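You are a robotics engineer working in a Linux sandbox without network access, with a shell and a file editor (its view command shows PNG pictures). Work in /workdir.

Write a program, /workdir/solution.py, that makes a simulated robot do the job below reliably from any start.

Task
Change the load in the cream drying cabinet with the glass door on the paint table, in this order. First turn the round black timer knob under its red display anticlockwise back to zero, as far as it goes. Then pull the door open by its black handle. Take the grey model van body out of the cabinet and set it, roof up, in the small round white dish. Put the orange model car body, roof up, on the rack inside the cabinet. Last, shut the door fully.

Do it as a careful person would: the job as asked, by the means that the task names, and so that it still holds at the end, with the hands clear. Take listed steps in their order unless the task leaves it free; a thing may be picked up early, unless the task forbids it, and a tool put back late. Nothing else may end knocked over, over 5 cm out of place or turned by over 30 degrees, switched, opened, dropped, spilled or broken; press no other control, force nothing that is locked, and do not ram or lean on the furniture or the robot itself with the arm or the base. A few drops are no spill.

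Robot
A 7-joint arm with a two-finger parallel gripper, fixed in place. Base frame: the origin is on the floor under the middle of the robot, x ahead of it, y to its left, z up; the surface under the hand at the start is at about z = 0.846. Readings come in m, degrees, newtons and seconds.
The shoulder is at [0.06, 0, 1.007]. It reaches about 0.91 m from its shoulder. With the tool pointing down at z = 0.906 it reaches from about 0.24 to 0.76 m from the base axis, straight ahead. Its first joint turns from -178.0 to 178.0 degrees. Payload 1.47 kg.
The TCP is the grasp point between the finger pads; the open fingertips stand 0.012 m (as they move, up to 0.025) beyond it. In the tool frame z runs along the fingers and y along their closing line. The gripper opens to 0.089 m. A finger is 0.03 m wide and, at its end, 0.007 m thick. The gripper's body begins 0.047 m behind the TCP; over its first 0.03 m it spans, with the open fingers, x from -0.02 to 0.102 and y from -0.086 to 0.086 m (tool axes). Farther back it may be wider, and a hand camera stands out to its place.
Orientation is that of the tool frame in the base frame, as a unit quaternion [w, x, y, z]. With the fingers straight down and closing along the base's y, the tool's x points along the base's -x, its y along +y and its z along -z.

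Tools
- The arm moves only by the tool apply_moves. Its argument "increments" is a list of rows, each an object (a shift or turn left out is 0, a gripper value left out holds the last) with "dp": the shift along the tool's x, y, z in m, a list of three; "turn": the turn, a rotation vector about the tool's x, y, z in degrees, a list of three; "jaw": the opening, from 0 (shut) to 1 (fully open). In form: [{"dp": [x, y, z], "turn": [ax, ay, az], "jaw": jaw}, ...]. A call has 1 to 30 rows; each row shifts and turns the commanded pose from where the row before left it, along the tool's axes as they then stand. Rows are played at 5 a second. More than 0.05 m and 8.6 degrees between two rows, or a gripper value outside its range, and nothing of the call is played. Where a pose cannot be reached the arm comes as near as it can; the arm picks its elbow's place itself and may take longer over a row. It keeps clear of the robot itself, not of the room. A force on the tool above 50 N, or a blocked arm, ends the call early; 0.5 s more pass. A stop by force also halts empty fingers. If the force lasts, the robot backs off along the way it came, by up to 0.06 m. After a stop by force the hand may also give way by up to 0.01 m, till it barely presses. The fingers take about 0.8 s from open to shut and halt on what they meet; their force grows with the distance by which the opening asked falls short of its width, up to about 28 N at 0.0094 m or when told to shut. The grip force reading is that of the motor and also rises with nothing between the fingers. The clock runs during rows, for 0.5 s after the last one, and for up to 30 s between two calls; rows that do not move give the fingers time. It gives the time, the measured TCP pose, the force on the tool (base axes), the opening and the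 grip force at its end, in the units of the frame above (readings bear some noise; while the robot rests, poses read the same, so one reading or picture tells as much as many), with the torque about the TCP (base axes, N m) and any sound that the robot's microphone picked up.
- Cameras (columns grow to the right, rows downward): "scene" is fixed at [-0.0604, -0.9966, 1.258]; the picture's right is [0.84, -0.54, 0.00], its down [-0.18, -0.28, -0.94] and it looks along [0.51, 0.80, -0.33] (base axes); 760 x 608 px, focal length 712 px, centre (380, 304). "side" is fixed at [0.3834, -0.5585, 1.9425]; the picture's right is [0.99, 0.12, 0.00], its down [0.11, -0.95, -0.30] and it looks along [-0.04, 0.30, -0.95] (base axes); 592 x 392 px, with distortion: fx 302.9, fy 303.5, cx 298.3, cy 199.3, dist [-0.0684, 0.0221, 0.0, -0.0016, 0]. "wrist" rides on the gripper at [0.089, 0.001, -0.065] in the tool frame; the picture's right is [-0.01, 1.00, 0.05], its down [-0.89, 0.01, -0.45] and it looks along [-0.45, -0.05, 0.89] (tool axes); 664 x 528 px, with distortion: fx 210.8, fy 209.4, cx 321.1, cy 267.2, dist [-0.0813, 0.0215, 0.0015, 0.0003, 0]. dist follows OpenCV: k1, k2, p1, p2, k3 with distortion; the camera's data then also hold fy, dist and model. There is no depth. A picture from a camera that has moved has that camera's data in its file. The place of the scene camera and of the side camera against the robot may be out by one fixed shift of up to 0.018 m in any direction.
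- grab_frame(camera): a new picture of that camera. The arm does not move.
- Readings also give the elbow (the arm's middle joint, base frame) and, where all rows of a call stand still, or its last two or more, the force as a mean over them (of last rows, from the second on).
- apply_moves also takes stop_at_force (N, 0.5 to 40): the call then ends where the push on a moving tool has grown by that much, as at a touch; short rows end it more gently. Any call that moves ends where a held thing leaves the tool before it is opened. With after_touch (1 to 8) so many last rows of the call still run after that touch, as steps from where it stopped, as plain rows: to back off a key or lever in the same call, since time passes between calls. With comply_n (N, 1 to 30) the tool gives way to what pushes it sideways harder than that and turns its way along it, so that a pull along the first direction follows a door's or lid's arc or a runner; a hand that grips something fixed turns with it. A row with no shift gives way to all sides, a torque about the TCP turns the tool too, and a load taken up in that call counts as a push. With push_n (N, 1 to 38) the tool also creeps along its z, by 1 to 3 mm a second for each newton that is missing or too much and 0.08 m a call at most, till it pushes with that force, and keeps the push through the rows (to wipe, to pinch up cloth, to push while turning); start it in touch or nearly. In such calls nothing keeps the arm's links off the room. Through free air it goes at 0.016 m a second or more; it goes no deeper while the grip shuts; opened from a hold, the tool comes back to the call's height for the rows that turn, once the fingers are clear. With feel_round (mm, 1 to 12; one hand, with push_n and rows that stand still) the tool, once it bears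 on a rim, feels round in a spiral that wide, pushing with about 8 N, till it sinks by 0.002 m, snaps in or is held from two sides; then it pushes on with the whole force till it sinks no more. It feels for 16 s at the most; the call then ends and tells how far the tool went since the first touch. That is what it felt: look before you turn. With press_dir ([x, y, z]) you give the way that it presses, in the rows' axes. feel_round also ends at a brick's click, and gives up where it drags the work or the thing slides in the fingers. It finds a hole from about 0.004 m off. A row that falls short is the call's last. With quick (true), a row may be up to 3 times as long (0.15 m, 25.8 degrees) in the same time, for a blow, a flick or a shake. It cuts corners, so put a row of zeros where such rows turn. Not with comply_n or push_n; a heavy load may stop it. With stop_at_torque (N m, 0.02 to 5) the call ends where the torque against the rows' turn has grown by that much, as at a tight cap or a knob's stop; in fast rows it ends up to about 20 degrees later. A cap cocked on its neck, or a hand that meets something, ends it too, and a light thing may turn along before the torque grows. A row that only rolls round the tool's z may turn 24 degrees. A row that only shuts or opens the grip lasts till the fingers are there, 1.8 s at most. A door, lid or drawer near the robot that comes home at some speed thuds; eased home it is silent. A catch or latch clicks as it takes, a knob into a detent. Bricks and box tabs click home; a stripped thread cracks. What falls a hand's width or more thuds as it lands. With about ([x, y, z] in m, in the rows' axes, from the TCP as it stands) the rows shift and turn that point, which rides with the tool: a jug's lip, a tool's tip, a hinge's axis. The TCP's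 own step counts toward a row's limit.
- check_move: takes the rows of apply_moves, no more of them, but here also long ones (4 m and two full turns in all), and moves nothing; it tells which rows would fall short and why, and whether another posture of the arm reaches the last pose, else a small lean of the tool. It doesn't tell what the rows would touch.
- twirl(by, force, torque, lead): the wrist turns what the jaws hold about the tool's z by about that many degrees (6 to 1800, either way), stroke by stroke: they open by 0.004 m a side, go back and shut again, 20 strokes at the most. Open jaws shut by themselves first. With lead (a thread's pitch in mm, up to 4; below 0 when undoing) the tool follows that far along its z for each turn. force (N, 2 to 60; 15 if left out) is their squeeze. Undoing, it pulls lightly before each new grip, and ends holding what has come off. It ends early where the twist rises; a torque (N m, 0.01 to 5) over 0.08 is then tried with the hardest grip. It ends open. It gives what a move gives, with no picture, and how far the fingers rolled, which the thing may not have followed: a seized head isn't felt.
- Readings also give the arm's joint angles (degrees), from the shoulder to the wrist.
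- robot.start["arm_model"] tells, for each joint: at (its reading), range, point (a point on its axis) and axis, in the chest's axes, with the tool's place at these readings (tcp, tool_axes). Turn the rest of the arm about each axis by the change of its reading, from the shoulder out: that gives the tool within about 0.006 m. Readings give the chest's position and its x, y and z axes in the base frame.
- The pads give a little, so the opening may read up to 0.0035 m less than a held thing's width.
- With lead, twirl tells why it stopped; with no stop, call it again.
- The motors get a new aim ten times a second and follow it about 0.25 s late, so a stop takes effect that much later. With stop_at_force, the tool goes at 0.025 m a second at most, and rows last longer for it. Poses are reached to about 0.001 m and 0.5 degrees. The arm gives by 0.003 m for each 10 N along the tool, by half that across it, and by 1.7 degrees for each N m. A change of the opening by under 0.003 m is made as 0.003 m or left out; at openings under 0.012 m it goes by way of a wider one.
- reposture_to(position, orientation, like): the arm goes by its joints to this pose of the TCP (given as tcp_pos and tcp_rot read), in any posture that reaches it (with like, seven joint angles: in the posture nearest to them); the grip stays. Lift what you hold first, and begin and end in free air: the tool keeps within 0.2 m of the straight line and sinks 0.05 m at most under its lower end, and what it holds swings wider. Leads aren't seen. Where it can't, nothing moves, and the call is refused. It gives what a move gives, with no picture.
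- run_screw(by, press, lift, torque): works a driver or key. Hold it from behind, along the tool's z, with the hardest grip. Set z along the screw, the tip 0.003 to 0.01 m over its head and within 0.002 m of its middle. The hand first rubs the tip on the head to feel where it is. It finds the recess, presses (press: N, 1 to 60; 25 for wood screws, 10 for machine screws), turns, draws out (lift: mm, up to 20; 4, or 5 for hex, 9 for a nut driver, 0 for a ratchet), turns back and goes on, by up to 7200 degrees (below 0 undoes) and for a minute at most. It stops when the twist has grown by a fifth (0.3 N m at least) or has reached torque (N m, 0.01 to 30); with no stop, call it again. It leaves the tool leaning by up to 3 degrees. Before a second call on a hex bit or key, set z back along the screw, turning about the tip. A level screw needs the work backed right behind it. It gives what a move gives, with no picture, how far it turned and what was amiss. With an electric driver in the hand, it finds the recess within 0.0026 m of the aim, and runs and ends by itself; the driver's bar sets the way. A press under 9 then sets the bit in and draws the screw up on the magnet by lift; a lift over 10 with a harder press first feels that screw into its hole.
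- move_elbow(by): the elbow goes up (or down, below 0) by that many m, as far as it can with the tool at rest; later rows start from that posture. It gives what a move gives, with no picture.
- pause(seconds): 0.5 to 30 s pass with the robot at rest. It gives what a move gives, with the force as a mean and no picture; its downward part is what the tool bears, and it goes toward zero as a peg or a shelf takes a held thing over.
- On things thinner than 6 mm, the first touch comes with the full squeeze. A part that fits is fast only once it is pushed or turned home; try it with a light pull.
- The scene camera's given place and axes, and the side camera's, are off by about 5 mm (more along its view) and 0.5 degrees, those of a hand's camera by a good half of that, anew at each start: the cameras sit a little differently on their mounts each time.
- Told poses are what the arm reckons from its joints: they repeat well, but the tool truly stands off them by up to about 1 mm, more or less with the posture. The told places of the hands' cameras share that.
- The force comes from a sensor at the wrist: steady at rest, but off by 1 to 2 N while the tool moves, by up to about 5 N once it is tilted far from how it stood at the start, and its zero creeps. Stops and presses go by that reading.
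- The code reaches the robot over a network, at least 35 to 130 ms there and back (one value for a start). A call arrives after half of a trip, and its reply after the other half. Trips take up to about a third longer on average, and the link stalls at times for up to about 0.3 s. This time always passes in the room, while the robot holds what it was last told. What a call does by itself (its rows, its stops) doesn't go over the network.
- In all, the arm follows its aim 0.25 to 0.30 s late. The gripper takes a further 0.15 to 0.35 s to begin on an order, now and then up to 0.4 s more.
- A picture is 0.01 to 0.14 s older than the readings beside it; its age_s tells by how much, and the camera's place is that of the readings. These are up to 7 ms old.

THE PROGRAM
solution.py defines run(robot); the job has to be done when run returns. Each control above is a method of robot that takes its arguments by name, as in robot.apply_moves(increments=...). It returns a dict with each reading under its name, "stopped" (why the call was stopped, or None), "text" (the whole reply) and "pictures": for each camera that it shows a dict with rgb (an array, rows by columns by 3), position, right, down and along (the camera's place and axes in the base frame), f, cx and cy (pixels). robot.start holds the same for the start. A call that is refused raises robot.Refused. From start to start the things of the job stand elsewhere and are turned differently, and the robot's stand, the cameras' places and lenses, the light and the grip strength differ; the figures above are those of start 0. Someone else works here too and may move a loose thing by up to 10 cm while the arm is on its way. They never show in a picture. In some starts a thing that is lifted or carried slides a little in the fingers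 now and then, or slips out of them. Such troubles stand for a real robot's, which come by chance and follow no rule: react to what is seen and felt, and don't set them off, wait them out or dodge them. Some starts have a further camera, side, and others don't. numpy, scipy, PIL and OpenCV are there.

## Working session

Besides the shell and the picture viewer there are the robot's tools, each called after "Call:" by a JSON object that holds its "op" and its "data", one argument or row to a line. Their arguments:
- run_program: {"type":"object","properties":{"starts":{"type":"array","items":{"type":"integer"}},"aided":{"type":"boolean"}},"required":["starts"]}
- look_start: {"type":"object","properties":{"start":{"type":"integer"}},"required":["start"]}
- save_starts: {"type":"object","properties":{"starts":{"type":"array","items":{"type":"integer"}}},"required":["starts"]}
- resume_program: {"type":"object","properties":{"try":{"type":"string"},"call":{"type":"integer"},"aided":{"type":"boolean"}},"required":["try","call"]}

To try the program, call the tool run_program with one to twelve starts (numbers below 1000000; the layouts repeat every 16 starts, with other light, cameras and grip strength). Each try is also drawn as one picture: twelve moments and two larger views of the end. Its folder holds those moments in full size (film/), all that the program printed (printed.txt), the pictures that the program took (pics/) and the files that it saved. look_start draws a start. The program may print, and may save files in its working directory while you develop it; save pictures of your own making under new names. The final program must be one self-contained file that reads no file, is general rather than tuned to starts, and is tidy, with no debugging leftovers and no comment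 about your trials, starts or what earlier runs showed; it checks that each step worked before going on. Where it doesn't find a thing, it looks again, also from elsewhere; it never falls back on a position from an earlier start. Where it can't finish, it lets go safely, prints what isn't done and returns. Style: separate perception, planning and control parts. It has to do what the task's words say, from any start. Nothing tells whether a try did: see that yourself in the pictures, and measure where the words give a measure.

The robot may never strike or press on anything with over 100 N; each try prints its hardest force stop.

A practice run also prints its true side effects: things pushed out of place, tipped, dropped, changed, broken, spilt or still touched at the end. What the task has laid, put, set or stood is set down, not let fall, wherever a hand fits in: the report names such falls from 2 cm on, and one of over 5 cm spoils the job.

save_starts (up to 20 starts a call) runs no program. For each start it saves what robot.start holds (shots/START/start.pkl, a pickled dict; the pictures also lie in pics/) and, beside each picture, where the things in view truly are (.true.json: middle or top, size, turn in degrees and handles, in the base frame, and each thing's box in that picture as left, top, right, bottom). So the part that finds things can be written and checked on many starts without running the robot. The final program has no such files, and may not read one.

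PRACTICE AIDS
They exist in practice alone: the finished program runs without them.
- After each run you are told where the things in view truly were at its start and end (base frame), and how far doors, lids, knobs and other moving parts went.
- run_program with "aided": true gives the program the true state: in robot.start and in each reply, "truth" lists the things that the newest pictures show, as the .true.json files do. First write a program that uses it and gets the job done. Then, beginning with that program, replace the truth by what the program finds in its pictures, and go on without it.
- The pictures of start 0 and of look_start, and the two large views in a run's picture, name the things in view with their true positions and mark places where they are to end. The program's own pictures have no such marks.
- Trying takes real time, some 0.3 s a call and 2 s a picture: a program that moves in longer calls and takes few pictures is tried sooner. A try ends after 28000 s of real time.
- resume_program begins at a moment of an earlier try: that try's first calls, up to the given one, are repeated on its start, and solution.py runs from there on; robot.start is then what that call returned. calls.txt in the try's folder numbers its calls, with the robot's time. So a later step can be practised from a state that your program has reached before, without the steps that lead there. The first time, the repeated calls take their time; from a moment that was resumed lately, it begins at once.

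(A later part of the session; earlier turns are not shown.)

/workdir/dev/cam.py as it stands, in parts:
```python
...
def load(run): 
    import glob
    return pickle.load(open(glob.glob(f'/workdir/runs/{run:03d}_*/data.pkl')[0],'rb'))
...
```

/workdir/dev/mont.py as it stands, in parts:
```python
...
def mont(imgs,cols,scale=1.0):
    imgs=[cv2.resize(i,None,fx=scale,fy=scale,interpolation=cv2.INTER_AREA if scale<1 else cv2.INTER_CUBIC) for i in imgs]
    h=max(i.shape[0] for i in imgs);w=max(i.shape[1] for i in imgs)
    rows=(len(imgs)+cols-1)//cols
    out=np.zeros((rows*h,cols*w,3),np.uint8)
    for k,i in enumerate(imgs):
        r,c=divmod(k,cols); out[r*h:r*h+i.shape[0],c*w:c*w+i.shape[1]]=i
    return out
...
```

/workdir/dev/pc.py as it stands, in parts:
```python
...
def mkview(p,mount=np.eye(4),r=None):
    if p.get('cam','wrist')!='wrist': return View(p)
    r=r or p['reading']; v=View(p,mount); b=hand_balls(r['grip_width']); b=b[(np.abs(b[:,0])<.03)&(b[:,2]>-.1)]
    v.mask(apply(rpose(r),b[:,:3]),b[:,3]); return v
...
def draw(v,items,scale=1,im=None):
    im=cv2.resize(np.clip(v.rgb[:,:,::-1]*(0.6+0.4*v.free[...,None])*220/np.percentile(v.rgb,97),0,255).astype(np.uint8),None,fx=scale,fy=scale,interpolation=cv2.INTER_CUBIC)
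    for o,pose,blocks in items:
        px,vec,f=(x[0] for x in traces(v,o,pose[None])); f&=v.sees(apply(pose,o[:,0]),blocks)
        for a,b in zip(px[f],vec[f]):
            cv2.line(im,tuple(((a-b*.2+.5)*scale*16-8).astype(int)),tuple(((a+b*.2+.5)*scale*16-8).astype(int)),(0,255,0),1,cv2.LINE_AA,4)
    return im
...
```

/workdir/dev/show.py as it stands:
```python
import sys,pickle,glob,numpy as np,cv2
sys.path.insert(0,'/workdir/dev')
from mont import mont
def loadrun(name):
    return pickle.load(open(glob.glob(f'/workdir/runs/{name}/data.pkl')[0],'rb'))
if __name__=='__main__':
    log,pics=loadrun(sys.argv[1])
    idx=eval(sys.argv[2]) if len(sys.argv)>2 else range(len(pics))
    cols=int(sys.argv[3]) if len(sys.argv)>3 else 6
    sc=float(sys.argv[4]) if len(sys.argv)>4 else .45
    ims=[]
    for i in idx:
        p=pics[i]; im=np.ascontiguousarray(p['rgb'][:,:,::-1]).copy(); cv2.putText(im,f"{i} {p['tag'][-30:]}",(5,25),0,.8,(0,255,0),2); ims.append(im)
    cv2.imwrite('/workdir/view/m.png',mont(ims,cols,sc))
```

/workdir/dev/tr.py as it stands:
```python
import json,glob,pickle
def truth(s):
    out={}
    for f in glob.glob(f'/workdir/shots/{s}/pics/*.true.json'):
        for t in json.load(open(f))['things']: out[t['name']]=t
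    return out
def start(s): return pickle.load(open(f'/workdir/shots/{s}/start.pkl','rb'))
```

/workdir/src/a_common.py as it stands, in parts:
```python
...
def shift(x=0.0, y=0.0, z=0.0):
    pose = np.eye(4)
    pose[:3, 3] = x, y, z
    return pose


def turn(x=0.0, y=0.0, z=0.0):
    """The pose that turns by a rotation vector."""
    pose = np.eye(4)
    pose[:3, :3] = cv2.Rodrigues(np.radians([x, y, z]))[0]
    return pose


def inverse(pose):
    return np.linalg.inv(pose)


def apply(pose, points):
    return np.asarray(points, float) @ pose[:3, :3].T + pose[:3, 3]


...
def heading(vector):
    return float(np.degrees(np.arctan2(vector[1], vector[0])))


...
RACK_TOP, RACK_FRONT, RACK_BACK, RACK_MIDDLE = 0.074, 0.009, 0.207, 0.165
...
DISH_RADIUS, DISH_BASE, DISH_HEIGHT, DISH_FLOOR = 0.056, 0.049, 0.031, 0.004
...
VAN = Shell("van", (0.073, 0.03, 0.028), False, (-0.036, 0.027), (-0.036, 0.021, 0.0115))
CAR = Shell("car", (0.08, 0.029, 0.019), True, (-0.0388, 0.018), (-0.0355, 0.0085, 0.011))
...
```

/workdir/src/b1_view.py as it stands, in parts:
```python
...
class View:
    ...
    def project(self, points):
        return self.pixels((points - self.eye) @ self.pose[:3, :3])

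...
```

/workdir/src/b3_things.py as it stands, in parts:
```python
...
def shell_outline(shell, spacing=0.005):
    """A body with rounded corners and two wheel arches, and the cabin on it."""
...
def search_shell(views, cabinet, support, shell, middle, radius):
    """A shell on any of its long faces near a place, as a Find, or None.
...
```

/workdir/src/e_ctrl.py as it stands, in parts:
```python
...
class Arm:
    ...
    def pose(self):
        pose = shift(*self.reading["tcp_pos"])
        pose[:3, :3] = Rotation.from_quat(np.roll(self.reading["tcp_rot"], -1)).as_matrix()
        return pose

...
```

```bash
cd /workdir && cat src/e_ctrl.py src/f_job.py dev/spy.py dev/truth_eyes.py dev/pc.py dev/p4.py dev/p6.py dev/p7.py
```

```text
# =============================================================================
# Control
# =============================================================================

class Arm:
    """The robot's controls in terms of poses, and its latest readings."""

    def __init__(self, robot, chain):
        self.robot, self.chain = robot, chain
        self.reading = robot.start
        self.aim = self.pose  # the commanded pose, from which the next rows count

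    @property
    def pose(self):
        pose = shift(*self.reading["tcp_pos"])
        pose[:3, :3] = Rotation.from_quat(np.roll(self.reading["tcp_rot"], -1)).as_matrix()
        return pose

    @property
    def posture(self):
        return np.radians(self.reading["joint angles"])

    @property
    def opening(self):
        return self.reading["grip_width"]

    @property
    def force(self):
        return np.array(self.reading.get("mean force", self.reading["contact_force"]))

    def play(self, rows, **options):
        """Play one call's rows; tells whether all of them ran in full."""
        self.reading = self.robot.apply_moves(increments=rows, **options)
        whole = not self.reading["stopped"] and "out of reach" not in self.reading["text"]
        for row in rows:
            self.aim = self.aim @ shift(*row.get("dp", ())) @ turn(*row.get("turn", ()))
        if not whole or "comply_n" in options:
            self.aim = self.pose
        return whole

    def move(self, way, speed=0.15, spin=35, **options):
        """Go through poses at a speed in m/s and degrees/s; tells whether nothing stopped it."""
        poses = subdivide([self.aim] + list(way), speed / 5, spin / 5)
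        steps = [step_between(start, end) for start, end in zip(poses, poses[1:])]
        rows = [{"dp": move.tolist(), "turn": angle.tolist()} for move, angle in steps
                if np.linalg.norm(move) > 1e-6 or np.linalg.norm(angle) > 1e-4]
        return all(self.play(rows[first:first + 30], **options) for first in range(0, len(rows), 30))

    def set_jaws(self, opening):
        self.play([{"jaw": float(np.clip(opening / JAW_MAX, 0, 1))}, {}, {}])

    def holds(self, width):
        return width - 0.007 < self.opening < width + 0.006

    def rest(self):
        self.reading = self.robot.pause(seconds=0.5)

    def take_posture(self, posture, like=None):
        """Go by the joints to a posture; tells whether the robot did."""
        pose = self.chain.forward(posture[None])[0][0]
        try:
            self.reading = self.robot.reposture_to(
                position=pose[:3, 3].tolist(),
                orientation=np.roll(Rotation.from_matrix(pose[:3, :3]).as_quat(), 1).tolist(),
                like=np.degrees(posture if like is None else like).tolist())
        except self.robot.Refused:
            return False
        self.aim = self.pose if self.reading["stopped"] else pose
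        return not self.reading["stopped"]


class Pilot:
    """Brings the empty hand through free air to where a step begins."""

    def __init__(self, arm, planner):
        self.arm, self.planner = arm, planner

    def reach(self, scene, options):
        """Go to the beginning of the best option and give it, or None if none can be done."""
        arm = self.arm
        if abs(arm.opening - JAW_TRAVEL) > 0.004:
            arm.set_jaws(JAW_TRAVEL)
        for _ in range(4):
            choice = self.planner.choose(scene, arm.aim, arm.posture, options)
            if choice is None:
                return None
            option, approach = choice
            if approach.posture is not None and not self.change_posture(scene, option, approach):
                option.cost += 0.3
            elif arm.move(approach.way):
                return option
            else:
                self.withdraw(scene)
        return None

    def change_posture(self, scene, option, approach):
        """Rise to a perch and take the approach's posture; tells whether the way is then open."""
        arm, planner, blocks = self.arm, self.planner, scene.blocks()
        self.rise(scene)
        legs = planner.route(arm.posture, approach.posture, blocks)
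        if legs is None or not all(arm.take_posture(leg) for leg in legs):
            return False
        like = approach.posture
        for _ in range(3):
            cost, there = planner.follow(arm.posture[None], approach.way, blocks)
            if np.isfinite(cost[0] + planner.follow(there, option.way, option.blocks)[0][0]):
                return True
            like = like + approach.posture - arm.posture
            if not arm.take_posture(approach.posture, like):
                break
        return False

    def rise(self, scene):
        """Go up above everything, if the arm's posture allows it."""
        arm = self.arm
        for way in self.planner.ascents(scene, arm.aim):
            if np.isfinite(self.planner.follow(arm.posture[None], way, scene.blocks(), True)[0][0]):
                arm.move(way[1:])
                return

    def withdraw(self, scene):
        """Back the hand out of wherever it has stopped, by the roomiest short way."""
        arm, pose, blocks = self.arm, self.arm.aim, scene.blocks(list(scene.shells))
        depth = scene.local(pose)[0]
        if depth > -0.07:
            ways = [[scene.moved(pose, up=up), scene.moved(pose, depth + 0.1, up)]
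                    for up in (0.004, 0)]
        else:
            ways = [[scene.moved(pose, up=0.05)], [pose @ shift(z=-0.05)],
                    [scene.moved(pose, 0.04, 0.01)]]
        room = [hand_clearance(blocks, subdivide([pose] + way, 0.01, 5)[2:], arm.opening)
                for way in ways]
        arm.move(ways[int(np.argmax(np.minimum(room, 0.01)))], speed=0.06)


# =============================================================================
# The job
# =============================================================================

class Job:
    DOOR_OPEN, DOOR_ENOUGH = 92, 80
    TOUCH = 4.0  # N

    def __init__(self, robot):
        chain = Chain(robot.start)
        self.arm = Arm(robot, chain)
        self.pilot = Pilot(self.arm, Planner(chain))
        self.eyes = Eyes(robot, self.arm.pose)
        self.scene = None

    # ---- looking

    def glance(self):
        """A picture from the hand camera where it is."""
        self.arm.rest()
        return self.eyes.wrist(self.arm.pose)

    def look(self, eyes, target):
        """Pictures (one or none) from one of some places; both are in the cabinet's frame."""
        cabinet = self.scene.cabinet
        options = look_options(self.scene, self.eyes.lens, apply(cabinet, eyes),
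                               apply(cabinet, target))
        return [self.glance()] if self.pilot.reach(self.scene, options) else []

    def look_into_cabinet(self):
        views = []
        for y in (0.08, 0.2):
            views += self.look([(-0.15, y, 0.19), (-0.19, y, 0.2)], (0.08, RACK_MIDDLE, 0.1))
        return views

    def look_at_table(self, x, y, height=0.19):
        """Pictures of a spot on the table from two sides."""
        views = []
        for side in (1, -1):
            eyes = [(x + 0.5 * height * np.cos(a), y + 0.5 * height * np.sin(a), height + rise)
                    for rise in (0, 0.07, 0.16) for a in np.radians([120 * side, 150 * side])]
            views += self.look(eyes, (x, y, 0.01))
        return views

    def locate_cabinet(self):
        self.scene = Scene(self.eyes.guess_cabinet())
        self.scene.door = 25
        views = self.look([(-0.3, 0.1, 0.38)], (0, 0.1, 0.12))
        self.scene.cabinet, self.scene.door = self.eyes.fit_cabinet(views, self.scene.cabinet)
        views += self.look([(-0.27, 0.22, 0.22), (-0.3, 0.2, 0.3)], (0, 0.1, 0.13))
        views += self.look([(-0.19, -0.07, 0.19), (-0.22, -0.08, 0.25)], (0, 0.05, 0.13))
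        self.scene.cabinet, self.scene.door = self.eyes.fit_cabinet(views, self.scene.cabinet)

    def survey(self):
        views = [self.eyes.fixed("scene")]
        for y in (0.1, -0.2):
            views += self.look([(-0.25, y, 0.38), (-0.2, y / 2, 0.42)], (-0.18, y, 0))
        self.scene.dish = self.eyes.find_dish(views, self.scene)
        self.scene.shells[CAR] = self.eyes.find_shell(views, self.scene, CAR)

    def locate_dish(self):
        views = self.look_at_table(*self.scene.local(self.scene.dish)[:2], 0.22)
        self.scene.dish = self.eyes.find_dish(views, self.scene)

    def locate_shell(self, shell):
        last = self.scene.shells.get(shell)
        if last is None or self.scene.inside(last):
            views = self.look_into_cabinet()
        else:
            views = self.look_at_table(*self.scene.local(last)[:2])
        self.scene.shells[shell] = self.eyes.find_shell(views, self.scene, shell)
        return self.scene.shells[shell]

    # ---- the timer

    def zero_timer(self):
        arm = self.arm
        for _ in range(5):
            option = (self.pilot.reach(self.scene, knob_options(self.scene, 70))
                      or self.pilot.reach(self.scene, knob_options(self.scene, 35)))
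            if option is None:
                raise Trouble("the hand can't get at the knob")
            before = self.eyes.knob_angle(self.glance(), self.scene.cabinet)
            at_stop = False
            if arm.move(option.way[1:2], stop_at_force=8):
                arm.set_jaws(0)
                if arm.holds(2 * KNOB_RADIUS):
                    at_stop = self.turn_knob(option.way[1:-1], before)
                arm.set_jaws(JAW_TRAVEL)
            arm.move([arm.aim @ shift(z=-0.07)], speed=0.1)
            after = self.eyes.knob_angle(self.glance(), self.scene.cabinet)
            if at_stop and abs(after) < 6:
                return
        raise Trouble("the knob doesn't come to its stop at zero")

    def turn_knob(self, way, setting):
        """Turn the held knob along a way; tells whether it came to its stop."""
        arm, axis = self.arm, self.scene.cabinet @ shift(z=KNOB_HEIGHT)
        hold = inverse(axis) @ way[0]
        stroke = np.linalg.norm(step_between(way[0], way[-1])[1])
        for _ in range(8):
            done = np.linalg.norm(step_between(way[0], arm.aim)[1])
            near = done > setting - 9
            goal = stroke if near else min(stroke, setting - 7)
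            arc = [axis @ turn(x=-angle) @ hold for angle in np.linspace(done, goal, 6)[1:]]
            whole = arm.move(arc, spin=5 if near else 14, stop_at_torque=0.35 if near else 0.6)
            if not whole and np.linalg.norm(step_between(way[0], arm.pose)[1]) > setting - 2:
                return True
            if whole and goal == stroke:
                break
        return False

    # ---- the door

    def swing_door(self, goals):
        """Take the handle and swing the door to the first of some angles that the arm can do."""
        arm, scene = self.arm, self.scene
        option = next(filter(None, (self.pilot.reach(scene, door_options(scene, goal))
                                    for goal in goals)), None)
        if option is None:
            raise Trouble("the hand can't get at the door's handle")
        expected, scene.door = scene.door, self.eyes.door_angle([self.glance()], scene)
        if abs(scene.door - expected) > 4:
            return
        hold = inverse(door_frame(scene.cabinet, expected)) @ option.way[1]
        off = inverse(option.way[1]) @ option.way[0]
        arm.set_jaws(JAW_HANDLE)
        if arm.move([door_frame(scene.cabinet, scene.door) @ hold], stop_at_force=self.TOUCH):
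            arm.set_jaws(0)
            if arm.holds(HANDLE_WIDTH + 0.002):
                self.follow_arc(hold, option.details)
            arm.set_jaws(JAW_HANDLE)
        arm.move([arm.aim @ off], speed=0.08)
        scene.door = self.eyes.door_angle([self.glance()], scene)

    def follow_arc(self, hold, goal):
        """Lead the held handle round the hinge; at zero, ease the door home and press it."""
        arm, scene = self.arm, self.scene

        def arc(start, end):
            angles = np.linspace(start, end, int(abs(end - start) / 3) + 2)[1:]
            return [door_frame(scene.cabinet, angle) @ hold for angle in angles]

        if arm.move(arc(scene.door, max(goal, 3)), speed=0.07, comply_n=8) and goal == 0:
            arm.move(arc(3, -2), speed=0.008, stop_at_force=15)
        hand = apply(inverse(door_frame(scene.cabinet, 0)), arm.pose[:3, 3])
        scene.door = max(0.0, wrap(heading(hold[:, 3]) - heading(hand)))

    def open_door(self):
        for _ in range(6):
            self.swing_door([goal for goal in (self.DOOR_OPEN, 84, 65, 45, 30)
                             if goal > self.scene.door + 3])
            if self.scene.door > self.DOOR_ENOUGH:
                return
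        raise Trouble("the door doesn't open")

    def shut_door(self):
        for _ in range(6):
            self.swing_door([0] + [goal for goal in (25, 45, 65) if goal < self.scene.door - 5])
            if self.scene.door < 1:
                return
        raise Trouble("the door doesn't shut")

    # ---- the shells

    def transfer(self, shell, grips, targets):
        """Try to move a shell to one of the targets; False if there is no way to."""
        scene = self.scene
        option = self.pilot.reach(scene, transfer_options(scene, shell, grips, targets))
        if option is None:
            return False
        if self.pick(shell, option.details) and self.carry(shell, option.details):
            self.set_down(shell, option.details)
        return True

    def pick(self, shell, plan):
        """Take hold of a shell, unless it is no longer where it was seen."""
        arm, scene = self.arm, self.scene
        if abs(arm.opening - plan.grip.opening) > 0.003:
            arm.set_jaws(plan.grip.opening)
        arm.move(plan.way_in[:-2], speed=0.08)
        if (self.eyes.shell_in_place(self.glance(), scene, shell)
                and arm.move(plan.way_in[-2:], speed=0.025, stop_at_force=self.TOUCH)
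                and self.eyes.shell_in_place(self.glance(), scene, shell)):
            arm.set_jaws(0)
            if arm.holds(plan.grip.width):
                return True
            arm.set_jaws(plan.grip.opening)
        self.pilot.withdraw(scene)
        return False

    def carry(self, shell, plan):
        """Bring the held shell over its target; tells whether it is still held there."""
        arm, scene = self.arm, self.scene
        arm.move(plan.carry[:-1], speed=0.08, spin=30)
        self.glance()
        if scene.dish is not None:
            scene.dish = self.eyes.find_dish([], scene)
        if arm.holds(plan.grip.width) and not arm.reading["stopped"]:
            return True
        scene.shells[shell] = arm.pose @ inverse(plan.grip.held)
        arm.set_jaws(JAW_TRAVEL)
        self.pilot.withdraw(scene)
        return False

    def set_down(self, shell, plan):
        arm, scene = self.arm, self.scene
        arm.move(plan.way_out[1:2], speed=0.025, stop_at_force=self.TOUCH)
        arm.move([scene.moved(plan.way_out[0], up=-0.004)], speed=0.005, stop_at_force=3)
        scene.shells[shell] = arm.pose @ inverse(plan.grip.held)
        arm.set_jaws(plan.grip.width + JAW_RELEASE)
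        arm.move(plan.way_out[1:], speed=0.06)

    def unload_van(self):
        scene = self.scene
        self.locate_dish()
        for _ in range(6):
            pose = self.locate_shell(VAN)
            if np.linalg.norm(pose[:2, 3] - scene.dish[:2, 3]) < 0.02 and pose[2, 2] > 0.98:
                return
            if pose[2, 2] < 0.9:
                raise Trouble("tipped")
            grips = list(flank_grips(VAN, pose))
            if not (self.transfer(VAN, grips, dish_targets(scene, VAN))
                    or self.transfer(VAN, grips, rack_targets(scene, VAN, (0.04,))
                                     if scene.inside(pose) else table_targets(scene, VAN))):
                raise Trouble("the hand can't get at the van")
        raise Trouble("the van doesn't get into the dish")

    def load_car(self):
        scene = self.scene
        for _ in range(6):
            pose = self.locate_shell(CAR)
            if scene.inside(pose) and scene.local(pose)[0] > 0.065 and pose[2, 2] > 0.98:
                return
            if pose[2, 2] < 0.9:
                raise Trouble("tipped")
            grips = list(flank_grips(CAR, pose))
            if not (self.transfer(CAR, grips, rack_targets(scene, CAR, (0.09, 0.08)))
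                    or self.transfer(CAR, grips, rack_targets(scene, CAR, (0.04, 0.033, 0.027)))
                    or self.transfer(CAR, grips, table_targets(scene, CAR))):
                raise Trouble("the hand can't get at the car")
        raise Trouble("the car doesn't get onto the rack")


def run(robot):
    job = Job(robot)
    steps = [("find the cabinet", job.locate_cabinet),
             ("look over the table", job.survey),
             ("turn the timer to zero", job.zero_timer),
             ("open the door", job.open_door),
             ("set the van in the dish", job.unload_van),
             ("put the car on the rack", job.load_car),
             ("shut the door", job.shut_door)]
    for number, (_, step) in enumerate(steps):
        try:
            step()
        except Trouble as trouble:
            print(f"Stopped: {trouble}. Not done: {', '.join(name for name, _ in steps[number:])}.")
            break
    job.pilot.rise(job.scene)

import pickle, time
class Spy:
    def __init__(s,r,quiet=False): s.r=r; s.start=r.start; s.Refused=r.Refused; s.log=[]; s.pics=[]; s.last=r.start; s.tag=''; s.n=0; s.quiet=quiet
    def __getattr__(s,name):
        def f(**k):
            s.n+=1
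            try: L=getattr(s.r,name)(**k)
            except s.r.Refused as e: print(f'  #{s.n}',name,'REFUSED',np.round(s.last['joint angles']),np.round(k.get('like',0)),str(e)[:30]); raise
            if name=='grab_frame':
                d=dict(L['pictures'][k['camera']]); d.update(cam=k['camera'],tag=s.tag,n=s.n,truth=L.get('truth'),reading={a:b for a,b in s.last.items() if a not in('pictures','truth')}); s.pics.append(d)
            elif 'tcp_pos' in L:
                s.last=L; s.log.append((name,k,{a:b for a,b in L.items() if a!='pictures'}))
                std=('stopped','text','t','tcp_pos','tcp_rot','contact_force','ft_torque','grip_width','finger_force','joint angles','elbow','chest position','chest axes','truth','pictures',"joints allow a turn about the tool's z of")
                if L['stopped'] or 'heard' in L or 'out of reach' in L['text']: print(f'  #{s.n}',(L['stopped'] or '')[:70],L.get('heard',''),'OUT OF REACH'*('out of reach' in L['text']))
                print(f'  #{s.n}',name[:5],L['t'],L['tcp_pos'],'q',[round(x) for x in L['joint angles']],'F',L['contact_force'],'T',L['ft_torque'],'w',L['grip_width'],L['finger_force'],L['stopped'] or '',{a:b for a,b in L.items() if a not in std} or '', 'dq %.1f'%np.abs(np.array(k['like'])-L['joint angles']).max() if 'like' in k else '',file=open('calls.log','a'))
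            return L
        return f
    def save(s): pickle.dump((s.log,s.pics),open('data.pkl','wb')); pickle.dump(s.start,open('start.pkl','wb'))
def things(t): return {x['name']:x for x in (t if isinstance(t,list) else t['things'])}
def true_cab(T):
    k=np.array(T['drying cabinet timer']['pivot']); h=np.array(T['drying cabinet door']['pivot'])
    return shift(*k-[0,0,.12])@turn(z=heading(h-k)-heading((-.015,.295)))@shift(.001)

NAMES={VAN:'primed van body shell',CAR:'wagon body shell'}
class Eyes:
    def __init__(s,robot,pose):
        s.r=robot; s.T=things(robot.start['truth']); s.lens=apply(inverse(pose),robot.start['pictures']['wrist']['position'])
    def fixed(s,c):
        import sys
        f=sys._getframe(); names=[]
        while f: names.append(f.f_code.co_name); f=f.f_back
        s.r.tag='/'.join(n for n in names[::-1] if n in Job.__dict__ and n not in('glance','look'))
        s.T.update(things(s.r.grab_frame(camera=c)['truth']))
    def wrist(s,pose): return s.fixed('wrist')
    def guess_cabinet(s): return true_cab(s.T)
    def fit_cabinet(s,v,c): return true_cab(s.T),s.T['drying cabinet door']['now']
    def door_angle(s,v,sc): print('door',s.T['drying cabinet door']['now']); return s.T['drying cabinet door']['now']
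    def knob_angle(s,v,c): print('knob',s.T['drying cabinet timer']['now']); return s.T['drying cabinet timer']['now']
    def find_dish(s,v,sc): t=s.T['decal dish']; p=shift(*t['centre'][:2],sc.cabinet[2,3]); print('dish',sc.local(p).round(3)); return p
    def find_shell(s,v,sc,sh):
        t=s.T[NAMES[sh]]; p=shift(*t['centre'])@turn(z=t['yaw'])@turn(x=t['tilt']); print(sh.name,sc.local(p).round(3),round(wrap(t['yaw']-heading(sc.cabinet[:,0]))),t['tilt']); return p
    def shell_in_place(s,v,sc,sh): return np.linalg.norm((s.find_shell(v,sc,sh)-sc.shells[sh])[:3,3])<.004
_run=run
_pick=Job.pick
def pick(self,shell,plan):
    print('PICK',shell.name,'pitch %.0f'%np.degrees(np.arcsin(-plan.grip.pick[2,2])),'gripcost %.2f'%plan.grip.cost,'to',self.scene.local(plan.target).round(3)); return _pick(self,shell,plan)
Job.pick=pick
def run(robot):
    R=Spy(robot,True); t=time.process_time()
    import sys; out=sys.stdout; sys.stdout=open('out.log','w',buffering=1)
    try: _run(R)
    finally: R.save(); sys.stdout=out; print(*[l for l in open('out.log') if l.startswith('Stopped')],end=''); print('cpu',round(time.process_time()-t),'pics',len(R.pics))
import sys,time,glob,pickle
sys.path.insert(0,'/workdir/dev')
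for f in sorted(glob.glob('/workdir/src/[abcd]*.py'))+['/workdir/dev/spy.py']: exec(compile(open(f).read(),f,'exec'))
from show import loadrun,mont
import tr
def rpose(r):
    P=shift(*r['tcp_pos']); P[:3,:3]=Rotation.from_quat(np.roll(r['tcp_rot'],-1)).as_matrix(); return P
def mkview(p,mount=np.eye(4),r=None):
    if p.get('cam','wrist')!='wrist': return View(p)
    r=r or p['reading']; v=View(p,mount); b=hand_balls(r['grip_width']); b=b[(np.abs(b[:,0])<.03)&(b[:,2]>-.1)]
    v.mask(apply(rpose(r),b[:,:3]),b[:,3]); return v
def err(true,pose):
    d=inverse(true)@pose; return np.r_[d[:3,3]*1e3,heading(d[:,0])].round(1)
def draw(v,items,scale=1,im=None):
    im=cv2.resize(np.clip(v.rgb[:,:,::-1]*(0.6+0.4*v.free[...,None])*220/np.percentile(v.rgb,97),0,255).astype(np.uint8),None,fx=scale,fy=scale,interpolation=cv2.INTER_CUBIC)
    for o,pose,blocks in items:
        px,vec,f=(x[0] for x in traces(v,o,pose[None])); f&=v.sees(apply(pose,o[:,0]),blocks)
        for a,b in zip(px[f],vec[f]):
            cv2.line(im,tuple(((a-b*.2+.5)*scale*16-8).astype(int)),tuple(((a+b*.2+.5)*scale*16-8).astype(int)),(0,255,0),1,cv2.LINE_AA,4)
    return im
def alltruth(pics):
    T={}
    for p in pics[::-1]: T.update(things(p['truth']))
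    return T
RUNS=[d.split('/')[-1] for d in sorted(glob.glob('/workdir/runs/00[67]_*'))]
from pc import *
import itertools
MT=pickle.load(open('mounts.pkl','rb')); NAMES={'van':'primed van body shell','car':'wagon body shell','dish':'decal dish'}
cases=[]
for r in RUNS:
    log,pics=loadrun(r); cab,m=MT[r]; cab=cab@shift(.0016)
    for tag,g in itertools.groupby(enumerate(pics),key=lambda a:a[1]['tag']):
        g=list(g); T=alltruth([p for i,p in g]); kind='dish' if 'locate_dish' in tag else ('van' if 'van' in tag else 'car') if 'locate_shell' in tag else None
        if kind and NAMES[kind] in T: cases.append(dict(run=r,idx=[i for i,p in g],kind=kind,cab=cab,mount=m,t=T[NAMES[kind]],dish=alltruth(pics)['decal dish'],pics=[{k:v for k,v in p.items() if k!='truth'} for i,p in g]))
pickle.dump(cases,open('cases.pkl','wb')); print(len(cases))
from pc import *
cases=pickle.load(open('cases.pkl','rb')); rng=np.random.default_rng(0); R={}
for c in cases:
    V=[mkview(p,c['mount']) for p in c['pics']]; cab=c['cab']; t=c['t']; pose=shift(*t['centre'])@turn(z=t['yaw'])@turn(x=t['tilt']); loc=apply(inverse(cab),t['centre']); d=apply(inverse(cab),c['dish']['centre'])
    def sup(x,y): return np.where(x>RACK_FRONT,np.where((y>.055)&(y<.275)&(x<.2),RACK_TOP,np.nan),np.where(np.hypot(x-d[0],y-d[1])<.04,DISH_FLOOR,0))
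    t0=time.time(); mid=loc+rng.uniform(-.03,.03,3)
    if c['kind']=='dish':
        f=search_dish(V,cab,mid,.2); R.setdefault('dish',[]).append((f.rating,0,0,np.linalg.norm((f.pose-pose)[:2,3])*1e3,0,time.time()-t0)); continue
    sh=VAN if c['kind']=='van' else CAR
    f=search_shell(V,cab,sup,sh,mid,.13); F=search_shell.finds
    wf=max([g.rating for g in F if abs(g.pose[2,2]-pose[2,2])>.5],default=0); wp=max([g.rating for g in F if np.linalg.norm((g.pose-pose)[:2,3])>.008],default=0)
    e=np.linalg.norm((f.pose-pose)[:2,3])*1e3; a=np.linalg.norm(step_between(f.pose,pose)[1])
    R.setdefault(c['kind']+('_rack' if loc[0]>0 else ''),[]).append((f.rating,f.rating-wf,f.rating-wp,e,a,time.time()-t0))
    if e>3 or a>4 or t['tilt']: print(c['run'],c['idx'],c['kind'],t['tilt'],np.round([f.rating,wf,wp,e,a],2))
for k,v in R.items(): v=np.array(v); print(k,len(v),'min',v.min(0).round(2),'med',np.median(v,0).round(2),'max',v.max(0).round(2))
from pc import *
cases=pickle.load(open('cases.pkl','rb')); ims=[]; neg={'table':[],'rack':[],'dish':[]}
for c in cases:
    cab=c['cab']; t=c['t']; pose=shift(*t['centre'])@turn(z=t['yaw'])@turn(x=t['tilt']); loc=apply(inverse(cab),t['centre']); d=apply(inverse(cab),c['dish']['centre'])
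    V=[mkview(p,c['mount']) for p in c['pics']]
    def sup(x,y): return np.where(x>RACK_FRONT,np.where((y>.055)&(y<.275)&(x<.2),RACK_TOP,np.nan),np.where(np.hypot(x-d[0],y-d[1])<.04,DISH_FLOOR,0))
    if c['kind']=='dish': f=search_shell(V,cab,sup,VAN,loc,.15); neg['table'].append(f.rating if f else 0)
    if c['kind']=='car' and .07<loc[0]: f=search_shell(V,cab,sup,VAN,loc,.13); neg['rack'].append(f.rating if f else 0)
    if c['kind']=='car' and loc[0]<0 and np.hypot(*(loc-d)[:2])>.17: f=search_dish(V,cab,loc,.12); neg['dish'].append(f.rating if f else 0)
    if loc[0]>0 and c['run'] in('006_start5','007_start104','007_start99') and len(ims)<18:
        for v in V:
            sh=VAN if c['kind']=='van' else CAR; im=draw(v,[(shell_outline(sh),pose,[])],4); x,y=(v.project(pose[:3,3])*4).astype(int); ims.append(im[y-140:y+140,x-150:x+150])
print({k:np.round(sorted(v),2) for k,v in neg.items()})
cv2.imwrite('../view/m.png',mont(ims,6))
```

```bash
cd /workdir/dev && cat > p8.py <<'EOF'
from pc import *
cases=pickle.load(open('cases.pkl','rb')); ims=[]
for c in cases:
    cab=c['cab']; t=c['t']; pose=shift(*t['centre'])@turn(z=t['yaw'])@turn(x=t['tilt']); loc=apply(inverse(cab),t['centre']); d=apply(inverse(cab),c['dish']['centre'])
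    def sup(x,y): return np.where(x>RACK_FRONT,np.where((y>.055)&(y<.275)&(x<.2),RACK_TOP,np.nan),np.where(np.hypot(x-d[0],y-d[1])<.04,DISH_FLOOR,0))
    if c['kind']=='car' and .07<loc[0] and len(ims)<6:
        V=[mkview(p,c['mount']) for p in c['pics']]
        f=search_shell(V,cab,sup,VAN,loc,.13); print(c['run'],round(f.rating,2),apply(inverse(cab),f.pose[:3,3]).round(3),heading((inverse(cab)@f.pose)[:,0]),f.pose[2,:3].round(1))
        if f.rating>.5:
          for v in V: ims.append(draw(v,[(shell_outline(VAN),f.pose,[])],1))
cv2.imwrite('../view/m.png',mont(ims,3))
EOF
OMP_NUM_THREADS=1 python p8.py
```

```text
006_start0 0.55 [-0.     0.137  0.015] -89.80000000000001 [0. 1. 0.]
006_start15 0.71 [0.212 0.216 0.089] -92.40000000000002 [ 0. -1. -0.]
006_start2 0.32 [0.179 0.131 0.088] -96.20000000000002 [0. 0. 1.]
006_start5 0.58 [0.001 0.141 0.015] 89.8 [ 0. -1. -0.]
```

View /workdir/view/m.png

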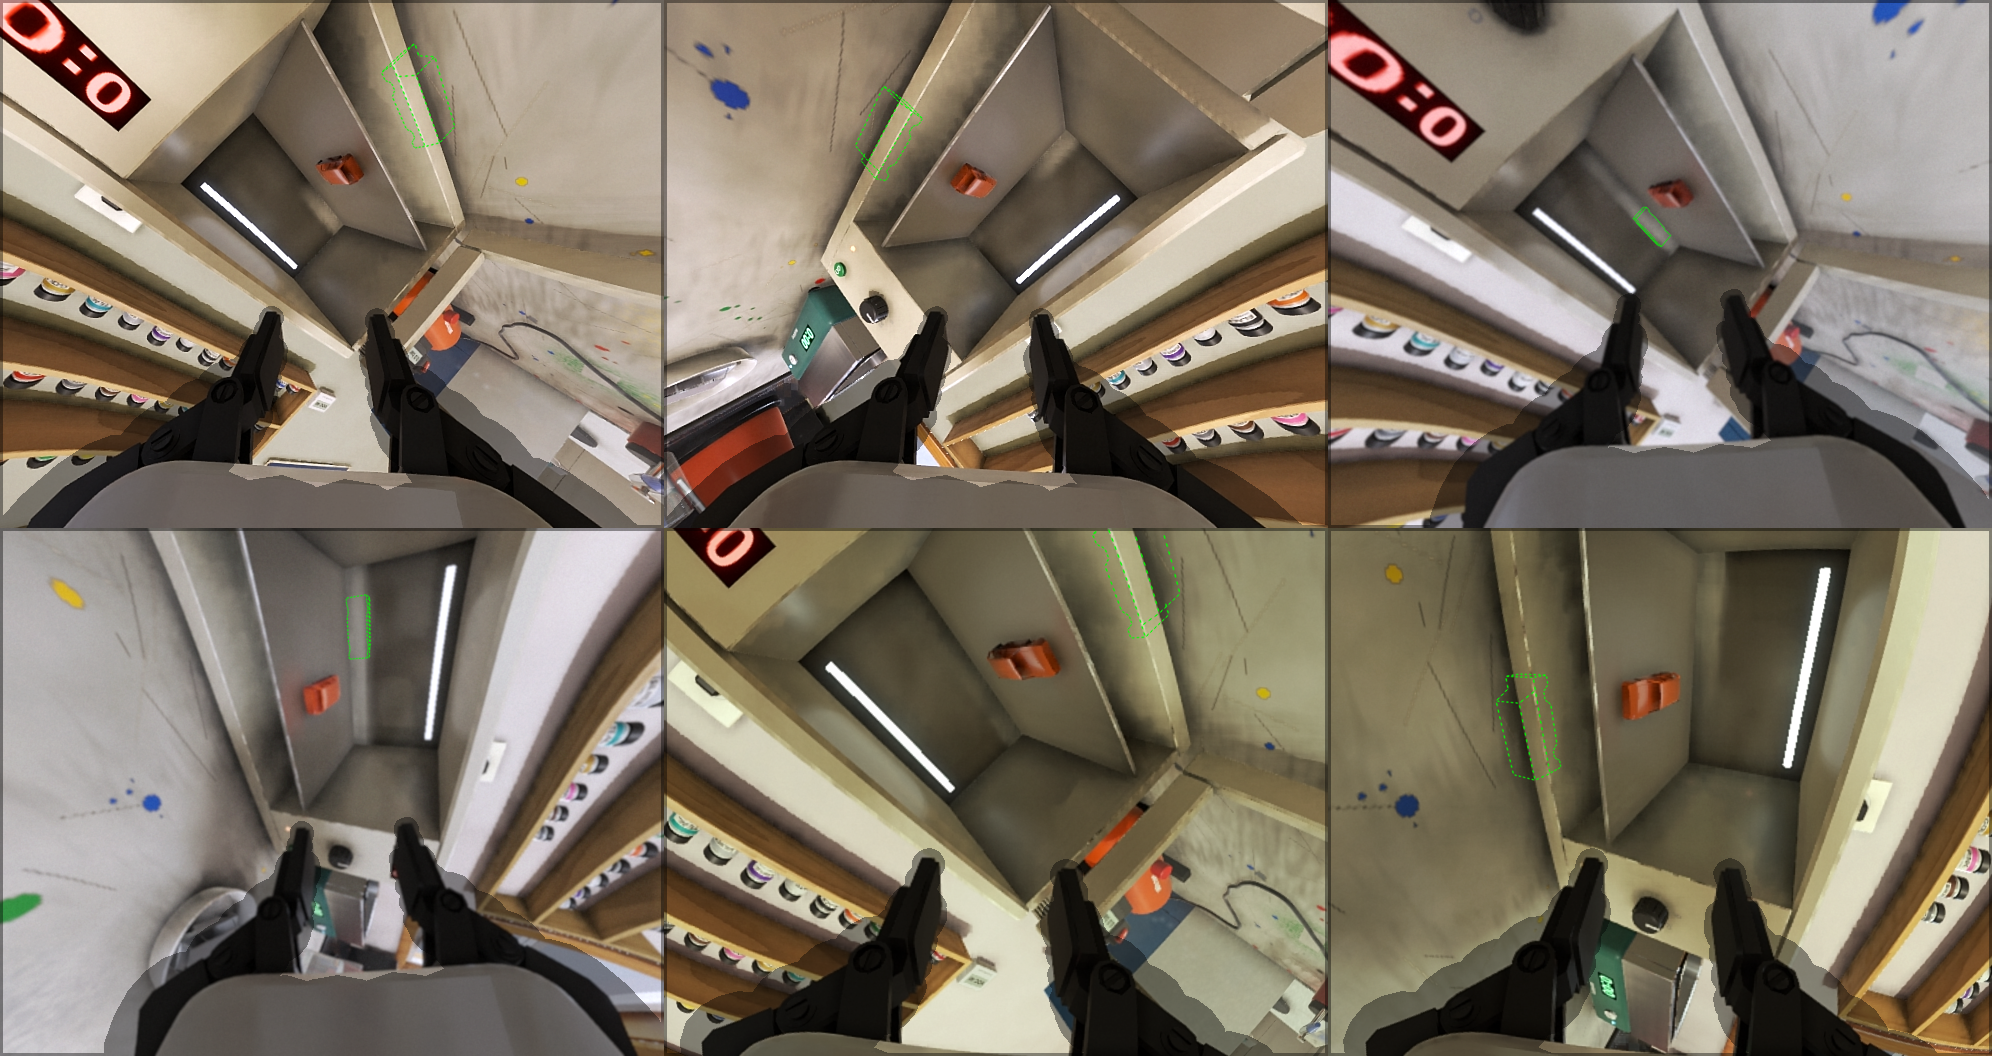

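```bash
cd /workdir/dev && cat > p9.py <<'EOF'
from pc import *
cases=pickle.load(open('cases.pkl','rb')); ims=[]
import itertools
for kind,inside,n in (('van',1,2),('van',0,2),('car',0,2),('car',1,2)):
  k=0
  for c in cases[::-1]:
    cab=c['cab']; t=c['t']; pose=shift(*t['centre'])@turn(z=t['yaw'])@turn(x=t['tilt']); loc=apply(inverse(cab),t['centre'])
    if c['kind']==kind and (loc[0]>0)==inside and k<n:
        k+=1
        for p in c['pics']:
            v=mkview(p,c['mount']); sh=VAN if kind=='van' else CAR; im=draw(v,[(shell_outline(sh),pose,[])][:int(sys.argv[1])],4); x,y=(v.project(pose[:3,3])*4).astype(int); ims.append(im[y-180:y+180,x-190:x+190])
cv2.imwrite('../view/m.png',mont(ims,4))
EOF
OMP_NUM_THREADS=1 python p9.py 1
```

```text
(no output)
```

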